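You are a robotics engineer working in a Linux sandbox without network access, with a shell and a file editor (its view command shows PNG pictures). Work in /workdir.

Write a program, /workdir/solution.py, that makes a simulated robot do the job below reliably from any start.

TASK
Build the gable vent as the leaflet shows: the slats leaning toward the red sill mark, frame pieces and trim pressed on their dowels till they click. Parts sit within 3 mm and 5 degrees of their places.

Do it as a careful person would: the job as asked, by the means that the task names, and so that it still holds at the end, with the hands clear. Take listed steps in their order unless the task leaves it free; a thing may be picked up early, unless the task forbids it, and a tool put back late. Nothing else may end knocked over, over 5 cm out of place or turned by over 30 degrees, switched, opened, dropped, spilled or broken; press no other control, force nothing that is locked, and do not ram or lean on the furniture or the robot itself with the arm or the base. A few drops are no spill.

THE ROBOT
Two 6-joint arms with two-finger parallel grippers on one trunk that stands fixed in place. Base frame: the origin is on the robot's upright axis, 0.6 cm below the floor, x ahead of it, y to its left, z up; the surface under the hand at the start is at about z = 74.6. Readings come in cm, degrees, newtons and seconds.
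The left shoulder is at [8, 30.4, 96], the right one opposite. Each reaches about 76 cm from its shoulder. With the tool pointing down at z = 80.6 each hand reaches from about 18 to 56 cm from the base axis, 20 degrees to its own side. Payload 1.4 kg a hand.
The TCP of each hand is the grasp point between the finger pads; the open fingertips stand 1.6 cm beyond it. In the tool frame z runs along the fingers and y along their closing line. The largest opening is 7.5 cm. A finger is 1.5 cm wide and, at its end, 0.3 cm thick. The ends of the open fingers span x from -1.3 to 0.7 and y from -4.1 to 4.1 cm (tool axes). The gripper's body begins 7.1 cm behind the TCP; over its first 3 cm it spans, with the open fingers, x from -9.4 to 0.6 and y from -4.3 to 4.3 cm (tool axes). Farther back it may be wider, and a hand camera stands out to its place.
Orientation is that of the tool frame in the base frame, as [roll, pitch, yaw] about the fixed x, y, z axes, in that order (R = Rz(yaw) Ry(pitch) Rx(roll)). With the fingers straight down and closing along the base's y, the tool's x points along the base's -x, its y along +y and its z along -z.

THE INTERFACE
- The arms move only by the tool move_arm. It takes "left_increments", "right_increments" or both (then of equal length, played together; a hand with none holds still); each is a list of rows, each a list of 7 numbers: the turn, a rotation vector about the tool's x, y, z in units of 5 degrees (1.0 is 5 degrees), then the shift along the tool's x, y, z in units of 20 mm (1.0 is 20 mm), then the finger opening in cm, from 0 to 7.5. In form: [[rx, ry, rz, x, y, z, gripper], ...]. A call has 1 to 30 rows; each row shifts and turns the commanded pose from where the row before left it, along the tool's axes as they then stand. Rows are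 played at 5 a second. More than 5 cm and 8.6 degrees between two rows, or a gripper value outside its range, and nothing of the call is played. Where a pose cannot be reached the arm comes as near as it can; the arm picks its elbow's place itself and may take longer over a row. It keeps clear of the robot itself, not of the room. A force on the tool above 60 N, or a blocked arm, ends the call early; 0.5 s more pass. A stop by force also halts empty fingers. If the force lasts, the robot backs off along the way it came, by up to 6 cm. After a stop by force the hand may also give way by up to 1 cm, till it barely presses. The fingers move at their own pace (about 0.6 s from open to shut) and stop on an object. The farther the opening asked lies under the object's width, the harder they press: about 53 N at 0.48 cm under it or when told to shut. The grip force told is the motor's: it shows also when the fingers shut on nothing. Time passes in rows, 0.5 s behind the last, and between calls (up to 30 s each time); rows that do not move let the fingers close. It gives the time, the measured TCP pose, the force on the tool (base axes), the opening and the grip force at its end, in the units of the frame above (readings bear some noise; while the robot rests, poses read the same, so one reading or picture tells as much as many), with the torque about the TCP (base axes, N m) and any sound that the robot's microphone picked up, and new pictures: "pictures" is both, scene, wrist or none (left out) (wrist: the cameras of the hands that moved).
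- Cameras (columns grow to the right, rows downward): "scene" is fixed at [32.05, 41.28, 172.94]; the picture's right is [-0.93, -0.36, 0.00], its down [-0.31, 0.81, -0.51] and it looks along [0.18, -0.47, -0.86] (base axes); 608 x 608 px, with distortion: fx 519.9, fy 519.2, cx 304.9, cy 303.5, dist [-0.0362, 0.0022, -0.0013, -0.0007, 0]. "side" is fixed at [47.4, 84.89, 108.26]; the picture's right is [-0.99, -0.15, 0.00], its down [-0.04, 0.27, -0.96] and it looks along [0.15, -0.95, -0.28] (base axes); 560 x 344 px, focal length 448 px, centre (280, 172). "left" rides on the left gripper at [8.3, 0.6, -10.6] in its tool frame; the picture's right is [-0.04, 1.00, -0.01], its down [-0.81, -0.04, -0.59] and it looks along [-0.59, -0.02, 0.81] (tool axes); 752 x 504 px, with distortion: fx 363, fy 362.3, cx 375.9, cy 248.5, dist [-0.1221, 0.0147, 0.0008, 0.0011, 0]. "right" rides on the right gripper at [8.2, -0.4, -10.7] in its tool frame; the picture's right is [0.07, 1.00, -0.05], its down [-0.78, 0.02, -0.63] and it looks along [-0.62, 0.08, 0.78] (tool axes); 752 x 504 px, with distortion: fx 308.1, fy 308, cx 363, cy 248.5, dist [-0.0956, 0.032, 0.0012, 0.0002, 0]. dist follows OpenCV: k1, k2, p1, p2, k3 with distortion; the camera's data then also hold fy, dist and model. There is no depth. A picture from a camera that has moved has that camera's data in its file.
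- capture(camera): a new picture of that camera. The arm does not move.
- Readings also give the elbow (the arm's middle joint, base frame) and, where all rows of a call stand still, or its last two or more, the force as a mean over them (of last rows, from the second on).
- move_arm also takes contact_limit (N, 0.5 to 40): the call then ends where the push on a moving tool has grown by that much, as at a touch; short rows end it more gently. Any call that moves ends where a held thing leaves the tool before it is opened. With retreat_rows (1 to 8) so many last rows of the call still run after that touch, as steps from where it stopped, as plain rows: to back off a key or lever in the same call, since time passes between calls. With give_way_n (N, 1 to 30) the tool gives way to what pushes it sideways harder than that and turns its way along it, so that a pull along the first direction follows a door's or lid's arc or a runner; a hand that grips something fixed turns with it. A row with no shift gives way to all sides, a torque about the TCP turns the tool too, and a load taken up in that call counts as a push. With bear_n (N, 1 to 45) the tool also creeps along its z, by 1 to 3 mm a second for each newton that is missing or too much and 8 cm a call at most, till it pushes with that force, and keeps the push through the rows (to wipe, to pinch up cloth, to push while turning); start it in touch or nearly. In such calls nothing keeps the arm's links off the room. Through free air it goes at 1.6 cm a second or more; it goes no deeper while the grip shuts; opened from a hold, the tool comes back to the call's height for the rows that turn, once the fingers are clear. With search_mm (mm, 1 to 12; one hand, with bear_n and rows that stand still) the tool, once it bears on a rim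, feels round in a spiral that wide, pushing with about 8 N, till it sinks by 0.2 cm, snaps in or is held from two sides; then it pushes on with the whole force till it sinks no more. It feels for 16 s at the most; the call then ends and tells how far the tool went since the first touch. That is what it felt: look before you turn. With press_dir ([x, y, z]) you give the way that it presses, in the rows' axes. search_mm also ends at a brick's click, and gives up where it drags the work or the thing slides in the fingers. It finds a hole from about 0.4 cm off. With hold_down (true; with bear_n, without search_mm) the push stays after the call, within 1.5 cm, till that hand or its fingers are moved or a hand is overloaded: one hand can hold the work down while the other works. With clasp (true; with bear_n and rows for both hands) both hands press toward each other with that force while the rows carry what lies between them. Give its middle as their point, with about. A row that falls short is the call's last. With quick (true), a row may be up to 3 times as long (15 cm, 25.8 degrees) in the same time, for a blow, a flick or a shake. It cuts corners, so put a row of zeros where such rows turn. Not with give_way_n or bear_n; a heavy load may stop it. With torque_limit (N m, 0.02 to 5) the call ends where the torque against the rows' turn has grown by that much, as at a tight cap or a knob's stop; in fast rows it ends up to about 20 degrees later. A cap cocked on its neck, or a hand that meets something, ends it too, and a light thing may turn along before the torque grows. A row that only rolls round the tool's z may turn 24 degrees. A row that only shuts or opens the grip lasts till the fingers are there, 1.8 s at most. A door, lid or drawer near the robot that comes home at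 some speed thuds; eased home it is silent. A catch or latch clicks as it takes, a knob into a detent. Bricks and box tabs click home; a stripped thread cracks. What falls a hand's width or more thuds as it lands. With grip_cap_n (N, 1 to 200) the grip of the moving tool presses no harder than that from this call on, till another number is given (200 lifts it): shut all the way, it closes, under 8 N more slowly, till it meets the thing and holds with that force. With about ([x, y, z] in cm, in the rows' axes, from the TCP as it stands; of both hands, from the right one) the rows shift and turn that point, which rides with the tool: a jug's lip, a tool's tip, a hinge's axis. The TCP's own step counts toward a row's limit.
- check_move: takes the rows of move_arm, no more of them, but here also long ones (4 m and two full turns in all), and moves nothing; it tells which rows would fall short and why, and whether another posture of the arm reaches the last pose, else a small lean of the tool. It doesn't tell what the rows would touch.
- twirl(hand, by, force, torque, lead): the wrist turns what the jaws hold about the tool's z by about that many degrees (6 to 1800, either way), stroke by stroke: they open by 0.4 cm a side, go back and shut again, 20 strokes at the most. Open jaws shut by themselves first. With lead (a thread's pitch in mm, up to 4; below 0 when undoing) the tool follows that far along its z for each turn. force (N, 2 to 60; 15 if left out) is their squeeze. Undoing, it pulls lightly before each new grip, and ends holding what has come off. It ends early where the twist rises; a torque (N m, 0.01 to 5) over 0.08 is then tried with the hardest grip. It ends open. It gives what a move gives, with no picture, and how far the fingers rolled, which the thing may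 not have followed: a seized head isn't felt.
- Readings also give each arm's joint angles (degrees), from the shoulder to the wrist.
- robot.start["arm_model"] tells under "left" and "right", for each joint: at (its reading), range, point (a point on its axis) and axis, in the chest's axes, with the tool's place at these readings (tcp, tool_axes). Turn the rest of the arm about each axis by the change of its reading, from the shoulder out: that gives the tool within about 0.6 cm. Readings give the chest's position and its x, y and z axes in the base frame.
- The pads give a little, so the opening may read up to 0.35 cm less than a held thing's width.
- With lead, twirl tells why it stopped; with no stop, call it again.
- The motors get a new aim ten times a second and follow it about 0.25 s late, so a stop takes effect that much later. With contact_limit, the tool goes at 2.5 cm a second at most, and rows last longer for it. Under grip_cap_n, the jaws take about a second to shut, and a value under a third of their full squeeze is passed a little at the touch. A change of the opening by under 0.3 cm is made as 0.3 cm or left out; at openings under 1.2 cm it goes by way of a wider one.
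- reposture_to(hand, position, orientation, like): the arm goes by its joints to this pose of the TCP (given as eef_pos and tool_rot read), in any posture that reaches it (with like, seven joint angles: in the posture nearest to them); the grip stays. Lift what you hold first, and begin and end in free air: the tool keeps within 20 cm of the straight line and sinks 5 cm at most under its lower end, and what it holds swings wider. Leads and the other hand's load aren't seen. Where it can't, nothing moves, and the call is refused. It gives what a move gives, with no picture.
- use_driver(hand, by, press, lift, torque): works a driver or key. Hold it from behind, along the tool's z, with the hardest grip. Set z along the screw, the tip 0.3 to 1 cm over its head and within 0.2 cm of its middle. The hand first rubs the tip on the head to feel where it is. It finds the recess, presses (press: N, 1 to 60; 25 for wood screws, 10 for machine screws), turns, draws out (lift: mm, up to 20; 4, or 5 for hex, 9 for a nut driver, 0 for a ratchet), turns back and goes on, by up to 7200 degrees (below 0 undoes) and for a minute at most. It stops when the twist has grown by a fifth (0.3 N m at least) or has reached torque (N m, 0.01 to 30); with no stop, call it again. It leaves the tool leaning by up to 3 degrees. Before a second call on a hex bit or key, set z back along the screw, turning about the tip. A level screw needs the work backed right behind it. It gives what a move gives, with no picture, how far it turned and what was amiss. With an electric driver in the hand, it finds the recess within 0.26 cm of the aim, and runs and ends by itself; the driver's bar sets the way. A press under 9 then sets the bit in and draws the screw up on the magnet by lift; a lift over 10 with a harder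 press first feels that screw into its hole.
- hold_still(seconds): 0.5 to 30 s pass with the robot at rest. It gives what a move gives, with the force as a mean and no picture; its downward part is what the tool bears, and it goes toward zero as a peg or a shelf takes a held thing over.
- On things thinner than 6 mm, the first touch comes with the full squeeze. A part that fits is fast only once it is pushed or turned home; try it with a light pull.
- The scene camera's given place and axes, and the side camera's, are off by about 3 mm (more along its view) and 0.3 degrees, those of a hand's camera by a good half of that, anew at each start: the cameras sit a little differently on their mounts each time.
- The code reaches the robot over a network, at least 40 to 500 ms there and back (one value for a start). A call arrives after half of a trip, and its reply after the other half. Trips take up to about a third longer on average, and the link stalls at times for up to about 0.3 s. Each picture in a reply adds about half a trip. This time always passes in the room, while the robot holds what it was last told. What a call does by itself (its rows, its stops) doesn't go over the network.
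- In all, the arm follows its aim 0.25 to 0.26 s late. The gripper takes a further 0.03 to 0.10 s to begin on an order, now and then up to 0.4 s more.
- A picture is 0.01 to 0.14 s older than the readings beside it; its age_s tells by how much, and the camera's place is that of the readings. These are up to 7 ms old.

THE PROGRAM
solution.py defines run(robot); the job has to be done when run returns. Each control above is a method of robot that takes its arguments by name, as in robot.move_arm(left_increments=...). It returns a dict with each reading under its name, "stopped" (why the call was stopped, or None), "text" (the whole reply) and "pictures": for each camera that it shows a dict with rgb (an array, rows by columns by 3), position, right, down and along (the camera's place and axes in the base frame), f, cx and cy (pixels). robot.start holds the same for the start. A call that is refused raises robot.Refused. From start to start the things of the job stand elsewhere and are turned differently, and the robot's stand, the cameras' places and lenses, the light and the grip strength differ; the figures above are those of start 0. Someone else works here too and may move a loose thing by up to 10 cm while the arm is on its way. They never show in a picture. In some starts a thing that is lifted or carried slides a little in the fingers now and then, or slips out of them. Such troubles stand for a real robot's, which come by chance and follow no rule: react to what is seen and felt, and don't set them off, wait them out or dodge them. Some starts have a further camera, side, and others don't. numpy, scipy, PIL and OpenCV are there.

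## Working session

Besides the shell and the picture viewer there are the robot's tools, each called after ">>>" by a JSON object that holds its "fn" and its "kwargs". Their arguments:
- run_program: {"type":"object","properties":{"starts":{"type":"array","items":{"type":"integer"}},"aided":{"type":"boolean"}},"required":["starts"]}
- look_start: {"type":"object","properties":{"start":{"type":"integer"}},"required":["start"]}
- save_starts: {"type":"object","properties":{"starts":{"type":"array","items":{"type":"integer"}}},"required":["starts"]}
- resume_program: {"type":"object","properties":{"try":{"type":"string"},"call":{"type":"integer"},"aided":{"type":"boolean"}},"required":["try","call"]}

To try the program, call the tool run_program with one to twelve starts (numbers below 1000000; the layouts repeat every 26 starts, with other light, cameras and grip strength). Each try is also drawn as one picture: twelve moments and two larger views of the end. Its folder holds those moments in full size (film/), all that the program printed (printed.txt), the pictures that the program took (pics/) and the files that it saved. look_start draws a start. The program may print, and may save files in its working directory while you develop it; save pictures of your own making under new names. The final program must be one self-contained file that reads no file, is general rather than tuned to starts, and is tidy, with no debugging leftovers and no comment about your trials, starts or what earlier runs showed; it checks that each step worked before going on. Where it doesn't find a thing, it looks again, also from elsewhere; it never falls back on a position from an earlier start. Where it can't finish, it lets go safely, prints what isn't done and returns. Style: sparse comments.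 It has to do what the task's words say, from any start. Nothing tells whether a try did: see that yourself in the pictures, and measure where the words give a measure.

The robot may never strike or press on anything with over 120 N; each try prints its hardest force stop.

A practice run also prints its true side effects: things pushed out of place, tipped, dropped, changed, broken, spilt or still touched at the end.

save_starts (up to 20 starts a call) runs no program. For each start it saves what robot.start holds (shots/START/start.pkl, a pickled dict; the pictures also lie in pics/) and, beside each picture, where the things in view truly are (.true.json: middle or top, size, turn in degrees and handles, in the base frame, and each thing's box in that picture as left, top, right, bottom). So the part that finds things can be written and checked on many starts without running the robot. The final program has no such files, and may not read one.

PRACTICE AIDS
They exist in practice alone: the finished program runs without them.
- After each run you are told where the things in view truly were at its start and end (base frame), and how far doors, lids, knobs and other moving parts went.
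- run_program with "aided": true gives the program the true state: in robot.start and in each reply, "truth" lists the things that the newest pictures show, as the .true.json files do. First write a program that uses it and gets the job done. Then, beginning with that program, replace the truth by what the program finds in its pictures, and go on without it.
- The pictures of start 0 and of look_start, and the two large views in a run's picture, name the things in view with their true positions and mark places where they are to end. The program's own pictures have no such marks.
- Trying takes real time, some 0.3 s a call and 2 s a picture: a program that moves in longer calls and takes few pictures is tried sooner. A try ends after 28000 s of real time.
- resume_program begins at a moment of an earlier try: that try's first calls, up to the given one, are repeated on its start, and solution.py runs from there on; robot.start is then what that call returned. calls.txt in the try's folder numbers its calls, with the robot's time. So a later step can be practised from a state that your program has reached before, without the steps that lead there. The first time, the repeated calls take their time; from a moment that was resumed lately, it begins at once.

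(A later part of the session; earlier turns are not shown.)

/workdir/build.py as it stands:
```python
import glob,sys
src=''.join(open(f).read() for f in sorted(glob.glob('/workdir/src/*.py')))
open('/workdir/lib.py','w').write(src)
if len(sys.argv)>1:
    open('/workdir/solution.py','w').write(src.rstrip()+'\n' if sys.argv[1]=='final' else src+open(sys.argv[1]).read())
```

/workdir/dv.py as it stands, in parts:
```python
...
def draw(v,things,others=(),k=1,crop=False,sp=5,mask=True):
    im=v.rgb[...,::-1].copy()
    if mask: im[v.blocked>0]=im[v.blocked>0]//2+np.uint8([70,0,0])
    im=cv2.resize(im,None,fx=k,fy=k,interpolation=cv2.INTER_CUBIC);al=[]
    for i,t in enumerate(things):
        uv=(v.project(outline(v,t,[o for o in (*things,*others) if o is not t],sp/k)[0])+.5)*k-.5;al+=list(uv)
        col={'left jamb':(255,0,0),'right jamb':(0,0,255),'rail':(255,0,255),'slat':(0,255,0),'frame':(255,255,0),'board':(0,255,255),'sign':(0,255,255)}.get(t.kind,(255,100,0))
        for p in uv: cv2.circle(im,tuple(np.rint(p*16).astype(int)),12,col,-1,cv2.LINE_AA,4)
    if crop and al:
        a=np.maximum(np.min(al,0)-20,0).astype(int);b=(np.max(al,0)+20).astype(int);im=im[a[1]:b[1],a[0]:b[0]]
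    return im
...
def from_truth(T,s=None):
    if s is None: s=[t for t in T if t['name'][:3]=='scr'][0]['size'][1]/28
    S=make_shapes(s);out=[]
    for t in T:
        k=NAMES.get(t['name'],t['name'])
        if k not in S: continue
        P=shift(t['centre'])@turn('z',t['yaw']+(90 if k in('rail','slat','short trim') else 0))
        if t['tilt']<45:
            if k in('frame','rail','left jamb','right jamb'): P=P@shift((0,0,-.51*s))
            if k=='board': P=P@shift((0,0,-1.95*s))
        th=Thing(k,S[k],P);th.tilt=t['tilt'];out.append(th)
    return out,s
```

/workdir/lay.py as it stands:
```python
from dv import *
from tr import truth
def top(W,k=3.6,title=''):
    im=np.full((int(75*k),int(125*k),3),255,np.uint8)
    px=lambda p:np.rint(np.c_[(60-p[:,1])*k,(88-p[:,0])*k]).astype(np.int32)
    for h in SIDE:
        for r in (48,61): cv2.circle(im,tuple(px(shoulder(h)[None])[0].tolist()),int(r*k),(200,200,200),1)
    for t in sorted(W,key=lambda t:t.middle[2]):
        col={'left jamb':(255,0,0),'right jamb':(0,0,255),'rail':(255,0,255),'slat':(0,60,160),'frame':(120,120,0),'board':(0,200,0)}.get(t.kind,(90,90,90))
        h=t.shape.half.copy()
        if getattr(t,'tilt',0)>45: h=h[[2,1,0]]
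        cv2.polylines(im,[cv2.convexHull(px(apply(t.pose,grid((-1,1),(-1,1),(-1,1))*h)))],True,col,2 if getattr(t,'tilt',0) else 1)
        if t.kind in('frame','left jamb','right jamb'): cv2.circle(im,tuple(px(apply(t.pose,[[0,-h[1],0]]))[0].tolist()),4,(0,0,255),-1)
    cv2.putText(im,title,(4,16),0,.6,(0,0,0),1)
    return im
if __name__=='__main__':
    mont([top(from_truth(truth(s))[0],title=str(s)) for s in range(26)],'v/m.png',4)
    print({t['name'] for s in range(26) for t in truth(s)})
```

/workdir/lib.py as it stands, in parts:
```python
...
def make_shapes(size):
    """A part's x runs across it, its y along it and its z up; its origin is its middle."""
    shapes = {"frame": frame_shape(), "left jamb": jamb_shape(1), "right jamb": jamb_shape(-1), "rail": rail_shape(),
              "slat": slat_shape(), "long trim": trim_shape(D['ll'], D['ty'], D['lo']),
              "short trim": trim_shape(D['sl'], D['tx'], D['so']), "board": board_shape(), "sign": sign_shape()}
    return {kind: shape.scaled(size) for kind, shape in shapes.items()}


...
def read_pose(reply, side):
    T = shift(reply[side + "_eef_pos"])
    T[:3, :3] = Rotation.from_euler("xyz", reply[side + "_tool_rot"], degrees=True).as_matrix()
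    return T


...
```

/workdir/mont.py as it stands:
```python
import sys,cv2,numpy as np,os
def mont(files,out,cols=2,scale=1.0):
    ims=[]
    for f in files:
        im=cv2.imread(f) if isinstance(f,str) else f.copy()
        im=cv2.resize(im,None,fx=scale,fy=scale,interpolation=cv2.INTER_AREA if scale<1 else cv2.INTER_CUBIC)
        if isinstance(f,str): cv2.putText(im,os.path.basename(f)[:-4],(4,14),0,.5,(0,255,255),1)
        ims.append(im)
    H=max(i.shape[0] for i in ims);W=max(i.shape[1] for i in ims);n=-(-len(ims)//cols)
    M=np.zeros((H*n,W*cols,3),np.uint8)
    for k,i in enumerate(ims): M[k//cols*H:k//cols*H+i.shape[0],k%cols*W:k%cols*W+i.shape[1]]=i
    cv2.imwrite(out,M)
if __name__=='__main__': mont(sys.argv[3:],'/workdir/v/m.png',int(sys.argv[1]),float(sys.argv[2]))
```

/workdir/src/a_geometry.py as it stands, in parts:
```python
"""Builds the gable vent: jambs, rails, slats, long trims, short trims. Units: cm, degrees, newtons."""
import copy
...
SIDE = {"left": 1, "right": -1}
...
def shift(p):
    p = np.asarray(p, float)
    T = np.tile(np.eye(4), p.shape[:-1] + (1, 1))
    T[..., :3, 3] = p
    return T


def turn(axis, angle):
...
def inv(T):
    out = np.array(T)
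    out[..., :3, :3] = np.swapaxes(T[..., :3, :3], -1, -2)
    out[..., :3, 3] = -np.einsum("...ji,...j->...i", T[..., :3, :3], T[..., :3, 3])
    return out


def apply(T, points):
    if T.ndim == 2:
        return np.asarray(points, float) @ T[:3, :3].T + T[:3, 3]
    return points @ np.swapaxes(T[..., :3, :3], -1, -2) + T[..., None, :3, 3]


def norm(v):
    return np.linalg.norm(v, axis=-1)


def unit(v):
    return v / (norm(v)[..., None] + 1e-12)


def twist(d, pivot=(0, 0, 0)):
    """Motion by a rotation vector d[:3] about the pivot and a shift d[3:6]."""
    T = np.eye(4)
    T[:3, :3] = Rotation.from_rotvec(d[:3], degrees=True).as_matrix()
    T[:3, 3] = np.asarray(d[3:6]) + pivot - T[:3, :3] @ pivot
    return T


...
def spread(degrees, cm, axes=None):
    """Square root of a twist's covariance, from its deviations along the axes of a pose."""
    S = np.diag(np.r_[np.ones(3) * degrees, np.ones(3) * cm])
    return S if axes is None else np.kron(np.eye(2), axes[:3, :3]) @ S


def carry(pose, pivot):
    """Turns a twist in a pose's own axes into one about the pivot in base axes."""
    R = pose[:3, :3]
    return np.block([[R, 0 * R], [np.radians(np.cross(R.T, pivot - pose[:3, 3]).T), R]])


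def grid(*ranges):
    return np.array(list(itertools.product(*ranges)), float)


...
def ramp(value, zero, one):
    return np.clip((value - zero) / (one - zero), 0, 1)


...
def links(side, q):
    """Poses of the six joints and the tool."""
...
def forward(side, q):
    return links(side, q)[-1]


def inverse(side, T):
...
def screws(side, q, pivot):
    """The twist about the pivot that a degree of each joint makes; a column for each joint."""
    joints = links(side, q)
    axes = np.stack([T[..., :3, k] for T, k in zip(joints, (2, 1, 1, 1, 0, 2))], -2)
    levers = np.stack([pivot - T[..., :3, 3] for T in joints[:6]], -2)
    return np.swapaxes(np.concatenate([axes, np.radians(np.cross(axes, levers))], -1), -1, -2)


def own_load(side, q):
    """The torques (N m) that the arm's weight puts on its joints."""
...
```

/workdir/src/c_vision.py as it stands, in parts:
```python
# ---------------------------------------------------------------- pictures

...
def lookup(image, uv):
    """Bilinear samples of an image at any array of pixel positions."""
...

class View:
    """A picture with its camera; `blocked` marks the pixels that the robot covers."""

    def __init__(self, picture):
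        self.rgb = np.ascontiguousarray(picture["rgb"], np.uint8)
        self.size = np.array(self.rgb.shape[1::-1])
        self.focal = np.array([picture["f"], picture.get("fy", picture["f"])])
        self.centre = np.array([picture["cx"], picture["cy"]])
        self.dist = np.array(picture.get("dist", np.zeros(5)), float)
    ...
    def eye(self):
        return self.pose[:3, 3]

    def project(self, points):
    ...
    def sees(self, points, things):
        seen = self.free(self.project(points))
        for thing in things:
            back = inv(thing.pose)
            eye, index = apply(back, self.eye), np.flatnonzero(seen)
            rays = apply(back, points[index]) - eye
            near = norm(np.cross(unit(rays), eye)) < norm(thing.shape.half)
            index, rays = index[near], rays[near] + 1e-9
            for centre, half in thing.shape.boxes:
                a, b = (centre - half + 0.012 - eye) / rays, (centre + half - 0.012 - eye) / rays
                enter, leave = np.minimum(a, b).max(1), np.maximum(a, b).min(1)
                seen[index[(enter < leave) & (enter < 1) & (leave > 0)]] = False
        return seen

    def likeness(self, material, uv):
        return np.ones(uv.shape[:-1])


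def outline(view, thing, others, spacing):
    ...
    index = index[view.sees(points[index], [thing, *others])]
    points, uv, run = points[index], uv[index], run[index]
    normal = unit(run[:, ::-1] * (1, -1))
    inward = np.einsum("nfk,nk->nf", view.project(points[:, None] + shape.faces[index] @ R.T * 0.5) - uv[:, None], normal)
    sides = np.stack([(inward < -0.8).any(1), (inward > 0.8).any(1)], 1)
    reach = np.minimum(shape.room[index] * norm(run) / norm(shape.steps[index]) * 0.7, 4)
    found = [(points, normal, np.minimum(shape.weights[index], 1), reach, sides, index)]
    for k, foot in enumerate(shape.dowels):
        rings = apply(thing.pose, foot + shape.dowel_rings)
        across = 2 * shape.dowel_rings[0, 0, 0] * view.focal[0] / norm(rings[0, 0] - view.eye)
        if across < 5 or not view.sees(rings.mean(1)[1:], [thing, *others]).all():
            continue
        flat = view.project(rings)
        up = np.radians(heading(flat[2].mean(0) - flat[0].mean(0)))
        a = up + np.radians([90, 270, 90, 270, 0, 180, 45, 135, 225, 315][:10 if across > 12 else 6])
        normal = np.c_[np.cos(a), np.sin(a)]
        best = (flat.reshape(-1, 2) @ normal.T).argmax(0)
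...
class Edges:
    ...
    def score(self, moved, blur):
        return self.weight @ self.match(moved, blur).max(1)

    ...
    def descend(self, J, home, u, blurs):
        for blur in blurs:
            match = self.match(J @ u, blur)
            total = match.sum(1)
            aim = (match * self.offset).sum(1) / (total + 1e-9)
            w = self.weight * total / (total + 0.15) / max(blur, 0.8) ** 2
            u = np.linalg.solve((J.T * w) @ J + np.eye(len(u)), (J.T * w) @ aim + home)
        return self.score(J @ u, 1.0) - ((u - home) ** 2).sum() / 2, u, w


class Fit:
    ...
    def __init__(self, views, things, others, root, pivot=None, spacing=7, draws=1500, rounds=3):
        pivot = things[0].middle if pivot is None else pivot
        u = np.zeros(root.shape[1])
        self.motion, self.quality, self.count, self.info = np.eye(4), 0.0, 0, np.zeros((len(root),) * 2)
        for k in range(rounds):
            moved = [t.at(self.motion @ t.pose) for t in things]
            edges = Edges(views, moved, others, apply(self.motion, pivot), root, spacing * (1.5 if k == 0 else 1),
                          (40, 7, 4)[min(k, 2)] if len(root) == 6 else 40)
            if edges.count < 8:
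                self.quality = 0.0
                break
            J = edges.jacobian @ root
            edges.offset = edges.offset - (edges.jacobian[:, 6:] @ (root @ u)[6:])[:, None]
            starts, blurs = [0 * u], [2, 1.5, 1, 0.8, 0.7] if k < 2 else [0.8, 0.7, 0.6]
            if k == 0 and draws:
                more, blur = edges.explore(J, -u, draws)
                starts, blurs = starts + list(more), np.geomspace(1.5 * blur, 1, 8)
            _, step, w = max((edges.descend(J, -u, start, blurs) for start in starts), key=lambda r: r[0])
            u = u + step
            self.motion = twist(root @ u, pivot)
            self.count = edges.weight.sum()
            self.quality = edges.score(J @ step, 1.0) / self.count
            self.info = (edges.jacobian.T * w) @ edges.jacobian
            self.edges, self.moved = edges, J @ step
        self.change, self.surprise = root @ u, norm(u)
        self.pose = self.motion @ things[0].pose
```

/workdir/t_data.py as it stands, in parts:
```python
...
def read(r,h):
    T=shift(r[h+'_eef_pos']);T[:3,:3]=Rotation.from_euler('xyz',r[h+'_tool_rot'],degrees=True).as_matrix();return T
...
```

```bash
cd /workdir
cat > src/b_shapes.py <<'EOF'
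# ---------------------------------------------------------------- the kit, at its nominal size

FRAME, WINDOW, WINDOW_DEPTH = (10.99, 14.0, 0.555), (6.95, 10.61), 0.82
SILL_MARK = (2.335, 12.845, 13.81)
JAMB, RAIL, SLAT = (1.12, 12.625, 2.325), (0.928, 6.854, 2.325), (0.36, 7.36, 2.5)
LONG_TRIM, SHORT_TRIM, BEAD = (1.86, 13.56, 0.725), (1.86, 6.395, 0.725), (0.37, 0.25)
BOARD, SIGN = (12.61, 14.95, 0.374), (4.62, 0.24, 1.95)
JAMB_DOWEL, RAIL_DOWEL, JAMB_INSET = (8.32, 9.37), (4.21, 11.71), 0.288
DOWEL_RADIUS, DOWEL_HEIGHT, DOWEL_CHAMFER, HOLE_RADIUS = 0.35, 1.0, 0.12, 0.384
SLOT_PITCH, SLOT_DEPTH, SLOT_HALF, SLOT_FLARE, LEAN = 4.024, 0.58, 0.503, 0.178, 35.0
KIT = {"frame": 1, "board": 2, "left jamb": 1, "right jamb": 1, "rail": 2, "slat": 5, "long trim": 2, "short trim": 2}
CORNERS = grid((-1, 1), (-1, 1), (-1, 1))


class Shape:
    """The boxes that a thing fills and the edges that it shows. x runs across it, y along it, z up."""

    def __init__(self, material, half, flips=""):
        self.material, self.half = material, np.array(half, float)
        self.flips = np.array([np.eye(4)] + [turn(axis, 180) for axis in flips])
        self.boxes, self.dowels, self.holes, self.samples = [], [], [], []

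    def edge(self, a, b, face=(0, 0, 0), other_face=(0, 0, 0), weight=1.0):
        a, b = np.array(a, float), np.array(b, float)
        length = norm(b - a)
        n = max(1, int(length / 0.25))
        for t in (np.arange(n) + 0.5) / n:
            self.samples.append([*(a + t * (b - a)), *((b - a) / n), *face, *other_face, weight, min(t, 1 - t) * length])

    def box(self, centre, half, skip=lambda middle: False, coloured=True):
        centre, half = np.array(centre, float), np.array(half, float)
        self.boxes.append([centre, half])
        for k, s, t in itertools.product(range(3), (-1, 1), (-1, 1)):
            along, u, v = np.roll(np.eye(3), -k, 0)
            middle = s * u + t * v
            if not skip(middle):
                ends = (centre + (middle + end * along) * half for end in (-1, 1))
                self.edge(*ends, -s * u * coloured, -t * v * coloured)

    def hole(self, centre):
        self.holes.append(centre)
        for a in np.radians(np.arange(0, 360, 30)):
            out = np.array([np.cos(a), np.sin(a), 0])
            self.samples.append([*(centre + HOLE_RADIUS * out), *(np.cross(Z, out) * 0.2), *out, 0, 0, 0, 2.5, 0.08])

    def finish(self):
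        s = np.array(self.samples)
        self.points, self.steps, self.faces = s[:, :3], s[:, 3:6], s[:, 6:12].reshape(-1, 2, 3)
        self.weights, self.room = s[:, 12], s[:, 13]
        self.boxes = np.array(self.boxes)
        self.dowels, self.holes = (np.reshape(p, (-1, 3)) for p in (self.dowels, self.holes))
        a = np.radians(np.arange(0, 360, 15))
        rings = [(DOWEL_RADIUS, 0), (DOWEL_RADIUS, DOWEL_HEIGHT - 2 * DOWEL_CHAMFER),
                 (DOWEL_RADIUS - DOWEL_CHAMFER, DOWEL_HEIGHT)]
        self.dowel_rings = np.array([np.c_[r * np.cos(a), r * np.sin(a), 0 * a + z] for r, z in rings])
        pin = np.array([DOWEL_RADIUS, DOWEL_RADIUS, DOWEL_HEIGHT / 2])
        self.solids = np.array([*self.boxes, *([p + pin * Z, pin] for p in self.dowels)])
        skin = grid(*(np.linspace(-1, 1, int(h / 0.7) + 2) for h in self.half))
        self.hull = np.vstack([skin[(abs(skin) == 1).sum(1) > 1] * self.half, self.dowels + DOWEL_HEIGHT * Z])
        return self

    def scaled(self, size):
        shape = copy.copy(self)
        for name in ("half", "points", "steps", "room", "boxes", "dowels", "holes", "dowel_rings", "solids", "hull"):
            setattr(shape, name, getattr(self, name) * size)
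        return shape


def frame_shape():
    (w, l, t), (ww, wl), (mark, inner, outer) = FRAME, WINDOW, SILL_MARK
    s = Shape("pine", FRAME)
    s.box((0, 0, 0), FRAME)
    s.boxes = [[(0, 0, -WINDOW_DEPTH / 2), (ww, wl, t - WINDOW_DEPTH / 2)]]
    for k in (-1, 1):
        s.boxes += [[(k * (w + ww) / 2, 0, 0), ((w - ww) / 2, l, t)], [(0, k * (l + wl) / 2, 0), (ww, (l - wl) / 2, t)]]
        for a, b, out in (((k * ww, -wl), (k * ww, wl), k * X), ((-ww, k * wl), (ww, k * wl), k * Y)):
            s.edge((*a, t), (*b, t), out)
            s.edge((*a, t - WINDOW_DEPTH), (*b, t - WINDOW_DEPTH), weight=0.3)
        s.dowels += [(k * x, j * y, t) for x, y in (JAMB_DOWEL, RAIL_DOWEL) for j in (-1, 1)]
        s.edge((k * mark, -inner, t), (k * mark, -outer, t), k * X, weight=2)
    s.edge((-mark, -inner, t), (mark, -inner, t), Y, weight=2)
    return s.finish()


def jamb_shape(inward):
    t, l, h = JAMB
    s = Shape("pine", JAMB)
    s.box((0, 0, 0), JAMB, skip=lambda m: m[0] == inward and m[2] != 0)
    x, floor, slope, back = inward * t, inward * (t - SLOT_DEPTH), np.tan(np.radians(LEAN)), -inward * X
    top, bottom = [-l], [-l]
    for y in SLOT_PITCH * np.arange(-2, 3):
        for k in (-1, 1):
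            wall = y + k * SLOT_HALF
            top.append(wall - h * slope + k * SLOT_FLARE)
            bottom.append(wall + h * slope)
            s.edge((x, bottom[-1], -h), (x, wall - (h - 0.8) * slope, h - 0.8), k * Y)
            s.edge((x, top[-1], h), (floor, top[-1], h), k * Y)
        s.edge((floor, top[-2], h), (floor, top[-1], h), back)
    for ends, z in ((top + [l], h), (bottom + [l], -h)):
        for a, b in zip(ends[::2], ends[1::2]):
            s.edge((x, a, z), (x, b, z), back, -np.sign(z) * Z)
    for k in (-1, 1):
        s.dowels.append((-inward * JAMB_INSET, k * JAMB_DOWEL[1], h))
        s.hole((-inward * JAMB_INSET, k * JAMB_DOWEL[1], -h))
    return s.finish()


def rail_shape():
    s = Shape("pine", RAIL, "z")
    s.box((0, 0, 0), RAIL)
    for k in (-1, 1):
        s.dowels.append((0, k * RAIL_DOWEL[0], RAIL[2]))
        s.hole((0, k * RAIL_DOWEL[0], -RAIL[2]))
    return s.finish()


def slat_shape():
    s = Shape("cedar", SLAT, "zxy")
    s.box((0, 0, 0), SLAT)
    return s.finish()


def trim_shape(half, hole):
    (w, l, h), inner, bead = half, half[0] - BEAD[0], BEAD[1]
    s = Shape("white", half, "z")
    s.box((0, 0, -bead / 2), (w, l, h - bead / 2), skip=lambda m: m[2] == 1)
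    for k in (-1, 1):
        s.boxes.append([(k * (w + inner) / 2, 0, h - bead / 2), ((w - inner) / 2, l, bead / 2)])
        s.edge((k * w, -l, h), (k * w, l, h), -k * X, -Z)
        s.edge((-inner, k * l, h - bead), (inner, k * l, h - bead), -k * Y, -Z)
    for z, k in itertools.product((-h, h - bead), (-1, 1)):
        s.hole((0, k * hole, z))
    return s.finish()


def board_shape():
    s = Shape("green", BOARD)
    s.box((0, 0, 0), BOARD)
    s.box((0, BOARD[1] - SIGN[1], BOARD[2] + SIGN[2]), SIGN, coloured=False)
    return s.finish()


SHAPES = {"frame": frame_shape(), "board": board_shape(), "left jamb": jamb_shape(1), "right jamb": jamb_shape(-1),
          "rail": rail_shape(), "slat": slat_shape(), "long trim": trim_shape(LONG_TRIM, JAMB_DOWEL[1]),
          "short trim": trim_shape(SHORT_TRIM, RAIL_DOWEL[0])}


class Seat:
    """A part's place on the frame, whose sill is at -y."""

    def __init__(self, name, kind, place, attitude=np.eye(4)):
        self.name, self.kind, self.place, self.attitude, self.part = name, kind, np.array(place), attitude, None

    def local(self, size):
        return shift(self.place * size) @ self.attitude


def leaflet():
    low, high = FRAME[2] + JAMB[2], FRAME[2] + 2 * JAMB[2] + LONG_TRIM[2]
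    across, sides, ends = turn("z", 90), (("left", -1), ("right", 1)), (("head", 1), ("sill", -1))
    return [[Seat(f"{n} jamb", f"{n} jamb", (k * (JAMB_DOWEL[0] - JAMB_INSET), 0, low)) for n, k in sides],
            [Seat(f"{n} rail", "rail", (0, k * RAIL_DOWEL[1], low), across) for n, k in ends],
            [Seat(f"slat {k + 3}", "slat", (0, k * SLOT_PITCH, low), turn("x", LEAN) @ across) for k in range(2, -3, -1)],
            [Seat(f"{n} trim", "long trim", (k * JAMB_DOWEL[0], 0, high)) for n, k in sides],
            [Seat(f"{n} trim", "short trim", (0, k * RAIL_DOWEL[1], high), across) for n, k in ends]]


class Thing:
    def __init__(self, kind, shape, pose):
        self.kind, self.shape, self.pose = kind, shape, pose

    @property
    def middle(self):
        return self.pose[:3, 3]

    def at(self, pose):
        return Thing(self.kind, self.shape, pose)


def box_distance(points, solids):
    out = abs(points[..., None, :] - solids[:, 0]) - solids[:, 1]
    return (norm(np.maximum(out, 0)) + np.minimum(out.max(-1), 0)).min(-1)


EOF
python3 - <<'EOF'
s=open('/workdir/src/c_vision.py').read()
s=s.replace('''        return np.ones(uv.shape[:-1])
''','''        return likeness(material, lookup(self.smooth, uv))
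''')
s=s.replace('''class View:''','''def likeness(material, rgb):
    """From 0 to 1: how well colours suit a material."""
    r, g, b = np.moveaxis(np.log(rgb + 12), -1, 0)
    red, yellow, glare = r - g, g - b, ramp(rgb[..., 0], 215, 250)
    if material == "green":
        return ramp(red, -0.02, -0.1)
    if material == "cedar":
        return ramp(red, 0.18, 0.3)
    if material == "white":
        return ramp(abs(red), 0.17, 0.11) * ramp(yellow, 0.17, 0.08) * ramp(rgb[..., 1], 35, 70)
    return ramp(red, -0.1, -0.02) * ramp(red, 0.38, 0.27) * ramp(yellow + 0.05 * glare, 0.02, 0.09)


class View:''')
s=s.replace('''        return self.score(J @ u, 1.0) - ((u - home) ** 2).sum() / 2, u, w
''','''        return self.score(J @ u, 1.0) - ((u - home) ** 2).sum() / 2, u, w, aim
''')
s=s.replace('''            _, step, w = max(''','''            _, step, w, aim = max(''')
s=s.replace('''            self.edges, self.moved = edges, J @ step
''','''            self.pull = (edges.jacobian.T * w) @ (aim - J @ step)
''')
s=s.replace('''        for thing in things:
            back = inv(thing.pose)
''','''        for thing in things if seen.any() else ():
            back = inv(thing.pose)
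''')
open('/workdir/src/c_vision.py','w').write(s)
EOF
cat > src/d_arm.py <<'EOF'
# ---------------------------------------------------------------- what is believed


class Belief:
    """One Gaussian over all that is uncertain. Each owner keeps its own mean and takes corrections to it."""

    def __init__(self, size=180):
        self.cov, self.owners, self.spare = np.zeros((size, size)), [], np.eye(size)

    def enrol(self, root, correct):
        rows, self.spare = self.spare[:len(root)], self.spare[len(root):]
        self.owners.append((rows, correct))
        self.renew(rows, root)
        return rows

    def renew(self, rows, root, keep=0.0):
        fade = 1 + (keep - 1) * rows.sum(0)
        self.cov = self.cov * np.outer(fade, fade) + rows.T @ root @ root.T @ rows

    def root(self, J):
        values, vectors = np.linalg.eigh(J @ self.cov @ J.T)
        return vectors * np.sqrt(np.maximum(values, 0))

    def surprise(self, H, z):
        return np.sqrt(z @ np.linalg.solve(H @ self.cov @ H.T + np.eye(len(z)), z))

    def learn(self, measures):
        """Each measure is a function that gives a Jacobian and a residual, both scaled to unit noise."""
        total = np.zeros(len(self.cov))
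        for _ in range(2):
            H, z = map(np.concatenate, zip(*(measure() for measure in measures)))
            gain = np.linalg.solve(H @ self.cov @ H.T + np.eye(len(z)), H @ self.cov).T
            step = gain @ (z + H @ total) - total
            total += step
            for rows, correct in self.owners:
                correct(rows @ step)
        self.cov = self.cov - gain @ H @ self.cov
        self.cov = (self.cov + self.cov.T) / 2


class Placed:
    """Something whose pose is believed. It rides on its parent, if it has one."""

    def __init__(self, belief):
        self.belief, self.parent, self.local = belief, None, None
        self.rows = belief.enrol(np.zeros((6, 6)), self.correct)

    def correct(self, step):
        if self.local is not None:
            self.local = self.local @ twist(step)

    @property
    def pose(self):
        return self.parent.pose @ self.local if self.parent else self.local

    def jacobian(self, pivot):
        own = carry(self.pose, pivot) @ self.rows
        return own + self.parent.jacobian(pivot) if self.parent else own

    def put(self, pose, degrees, cm, parent=None, axes=None):
        self.parent, self.local = parent, inv(parent.pose) @ pose if parent else pose
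        self.doubt(degrees, cm, axes, keep=0)

    def doubt(self, degrees, cm, axes=None, keep=1):
        relative = np.eye(4) if axes is None else inv(self.pose) @ axes
        self.belief.renew(self.rows, carry(relative, np.zeros(3)) @ spread(degrees, cm), keep)


class Body(Placed, Thing):
    def __init__(self, belief, kind, shapes):
        super().__init__(belief)
        self.kind, self.shapes = kind, shapes

    @property
    def shape(self):
        return self.shapes[self.kind]


# ---------------------------------------------------------------- one arm

# A finger's sections: tool z, tool x of its back edge, thickness.
FINGER = np.array([(1.6, -0.5, 0.3), (-0.6, -2.6, 0.7), (-1.8, -3.8, 1.1), (-3.2, -5.2, 1.8), (-4.5, -7.0, 2.6),
                   (-5.3, -9.4, 2.9), (-7.1, -9.4, 2.9)])
FINGER_FRONT, TIP, WIDEST = 0.68, 1.6, 7.5
PALM = grid((-9.4, FINGER_FRONT), (-5, 5), (-9.2, -6.4))
# Balls round the gripper's motor, the camera and its boom: tool x, y, z and radius.
HAND_BALLS = np.array([(-4.4, 0, -11, 3.6), (-4.4, 0, -14, 3.6), (-4.4, 0, -17, 4.0), (8.8, 0, -11.6, 1.5),
                       (6.5, 0, -11.6, 0.9), (4.5, 0, -11.6, 0.9), (2.5, 0, -11.6, 0.9), (0.5, 0, -11.6, 0.9)])
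FRICTION = np.array([0.24, 0.78, 0.4, 0.41, 0.49, 0.4])
LEAST_STEP = np.array([0.04, 0.05, 0.07, 0.1, 0.1, 0.12])
STIFFNESS = np.array([1.3, 1.3, 1.3, 0.26, 0.2, 0.2])
WANDER = np.array([0.13, 0.09, 0.11, 0.18, 0.18, 0.18])


def read_pose(reply, side):
    T = shift(reply[side + "_eef_pos"])
    T[:3, :3] = Rotation.from_euler("xyz", reply[side + "_tool_rot"], degrees=True).as_matrix()
    return T


def hand_hulls(width):
    hulls = [PALM]
    for k, pair in itertools.product((-1, 1), zip(FINGER, FINGER[1:])):
        hulls.append(np.vstack([grid((back, FINGER_FRONT), (k * width / 2, k * (width / 2 + thick)), [z])
                                for z, back, thick in pair]))
    return hulls


def hand_skin():
    """Balls over the shut hand: x, y, z, radius, and the way along y that each goes as the hand opens."""
    balls = [(*ball, 0) for ball in HAND_BALLS]
    balls += [(x, y, -7.4, 1.3, 0) for x, y in grid(np.linspace(-8.8, 0, 5), np.linspace(-4.2, 4.2, 5))]
    for z in (1.6, 1.0, 0.3, -0.6, -1.8, -3.2, -4.5, -5.4):
        back, thick = (np.interp(-z, -FINGER[:, 0], FINGER[:, k]) for k in (1, 2))
        for x, y, k in grid(np.linspace(back, FINGER_FRONT, 3 if z > 0 else 5), (0, thick), (-1, 1)):
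            balls.append((x, k * y, z, 0, k))
    return np.array(balls)


HAND_SKIN = hand_skin()


def hand_points(tool, width):
    return apply(tool, HAND_SKIN[:, :3] + np.multiply.outer(width, HAND_SKIN[:, 4:] * Y) / 2)


class Arm:
    """Readings and aim of one arm, and how its true pose differs from the one that is read."""

    def __init__(self, belief, side, start):
        self.belief, self.side, self.held = belief, side, None
        self.q = self.aim = self.visited = inverse(side, read_pose(start, side))
        self.width, self.opening, self.droop = start[side + "_width"], WIDEST, np.zeros(6)
        self.home = forward(side, self.q)[:3, 3]
        # Rows: joint offsets, twist of the base, sag per N m, backlash, what varies from posture to posture.
        self.errors = np.zeros((5, 6))
        self.errors[2:4] = (0, 0.05, 0.06, 0.21, 0.31, 0), (0, -0.08, -0.26, 0.11, 0.16, 0)
        root = np.diag(np.ravel([(0.3, 0.3, 0.3, 1.9, 1.6, 2.6), (0.65, 0.65, 0.45, 0.28, 0.28, 0.28),
                                 (0, 0.02, 0.03, 0.1, 0.1, 0.1), (0, 0.15, 0.13, 0.13, 0.1, 0.1), WANDER]))
        root[9:12, :6] = -screws(side, self.q, self.home)[3:] @ root[:6, :6]
        self.rows = belief.enrol(root, self.correct)
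        self.correct(np.zeros(30))
        self.lens, self.camera = View(start["pictures"][side]), Placed(belief)
        self.camera.put(self.pose @ inv(read_pose(start, side)) @ self.lens.pose, 0.12, 0.15, self)
        self.rest = np.array([20.0 * SIDE[side], -35, 20, -45, 0, 0])

    def correct(self, step):
        self.errors += step.reshape(5, 6)
        self.base = twist(self.errors[1], self.home)
        self.pose = self.tool(self.visited)

    def visit(self, q):
        """Pictures are from now on taken as made in this posture."""
        keep = np.exp(-norm(q - self.visited) / 25 - 0.005)
        self.belief.renew(self.rows[24:], np.diag(WANDER) * np.sqrt(1 - keep ** 2), keep)
        self.visited = q
        self.correct(np.r_[np.zeros(24), (keep - 1) * self.errors[4]])

    def offsets(self, q):
        load = own_load(self.side, q)
        return self.errors[0] + self.errors[2] * load + self.errors[3] * np.tanh(load / 0.1) + self.errors[4]

    def tool(self, q):
        return self.base @ forward(self.side, q + self.offsets(q))

    def solve(self, tool):
        q = true = inverse(self.side, inv(self.base) @ tool)
        for _ in range(3):
            q = true - self.offsets(q)
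        return q

    def solve_roughly(self, tool):
        return inverse(self.side, inv(self.base) @ tool) - self.errors[0]

    def jacobian(self, pivot):
        load = own_load(self.side, self.visited)
        joints = screws(self.side, self.visited + self.errors[0], apply(inv(self.base), pivot))
        parts = [joints, carry(shift(self.home), pivot), joints * load, joints * np.tanh(load / 0.1), joints]
        return np.hstack(parts) @ self.rows

    def limbs(self, q):
        """Centres of the balls round the upper arm, the forearm and the wrist."""
        joints = links(self.side, q + self.errors[0])
        return np.concatenate([apply(self.base @ joints[k], centres) for k, centres in LIMBS], -2)

    def hulls(self):
        ball = unit(np.vstack([CORNERS, np.eye(3), -np.eye(3)])) * 1.12
        return ([apply(self.pose, hull) for hull in hand_hulls(self.width)]
                + [apply(self.pose, b[:3] + b[3] * ball) for b in HAND_BALLS]
                + [centre + LIMB_RADIUS * ball for centre in self.limbs(self.q)])

    def give(self, q, force, point):
        """How far beyond q the joints are to be aimed for the hand to exert a force at a point."""
        return np.degrees(force @ screws(self.side, q, point)[..., 3:, :]) / 100 / STIFFNESS

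    def weight(self, q):
        if not self.held:
            return 0
        newtons = 0.0045 * 8 * self.held.shape.boxes[:, 1].prod(1).sum()
        return self.give(q, newtons * Z, (forward(self.side, q) @ self.held.local)[..., :3, 3])

    def lead(self, path):
        """The aims that take the joints along a path in spite of friction and load."""
        steps = np.diff([self.q, *path], axis=0)
        moving = abs(steps).sum(0) > LEAST_STEP
        return path + self.droop + self.weight(path) + FRICTION * np.sign(steps) * moving


LIMB_RADIUS = 4.5
LIMBS = [(1, grid([0], [0], (9, 15, 21, 26.4))), (2, grid((2, 7, 12, 17, 21, 24.5), [0], [6])), (3, grid([-4], [0], (-3, -7.4)))]


def block(view, hulls, margin):
    for hull in hulls:
        if ((hull - view.eye) @ view.pose[:3, 2]).min() > 1:
            shape = cv2.convexHull(view.project(hull).astype(np.int32))
            cv2.fillConvexPoly(view.blocked, shape, 1)
            cv2.polylines(view.blocked, [shape], True, 1, 2 * margin)


EOF
python3 - <<'EOF'
s=open('/workdir/dv.py').read()
s=s.replace("S=make_shapes(s);","S={k:v.scaled(s) for k,v in SHAPES.items()};").replace("if k=='board': P=P@shift((0,0,-1.95*s))","if k=='board': P=P@shift((0,0,-1.95*s))@turn('z',180*(P[0,1]<0))")
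open('/workdir/dv.py','w').write(s)
EOF
python3 build.py && cat > t1.py <<'EOF'
from dv import *
ims=[]
for s in (0,3,5,9,12,14):
    st=pickle.load(open(f'shots/{s}/start.pkl','rb'));B=Belief();A=[Arm(B,h,st) for h in SIDE]
    for c in('scene','side'):
        if c in st['pictures']:
            v=View(st['pictures'][c])
            for a in A: block(v,a.hulls(),1)
            im=v.rgb[...,::-1].copy();cv2.drawContours(im,cv2.findContours(v.blocked,1,1)[0],-1,(0,0,255),1);ims.append(im)
mont(ims[:6],'v/m.png',3,.9)
EOF
python3 t1.py
```

```text
(no output)
```

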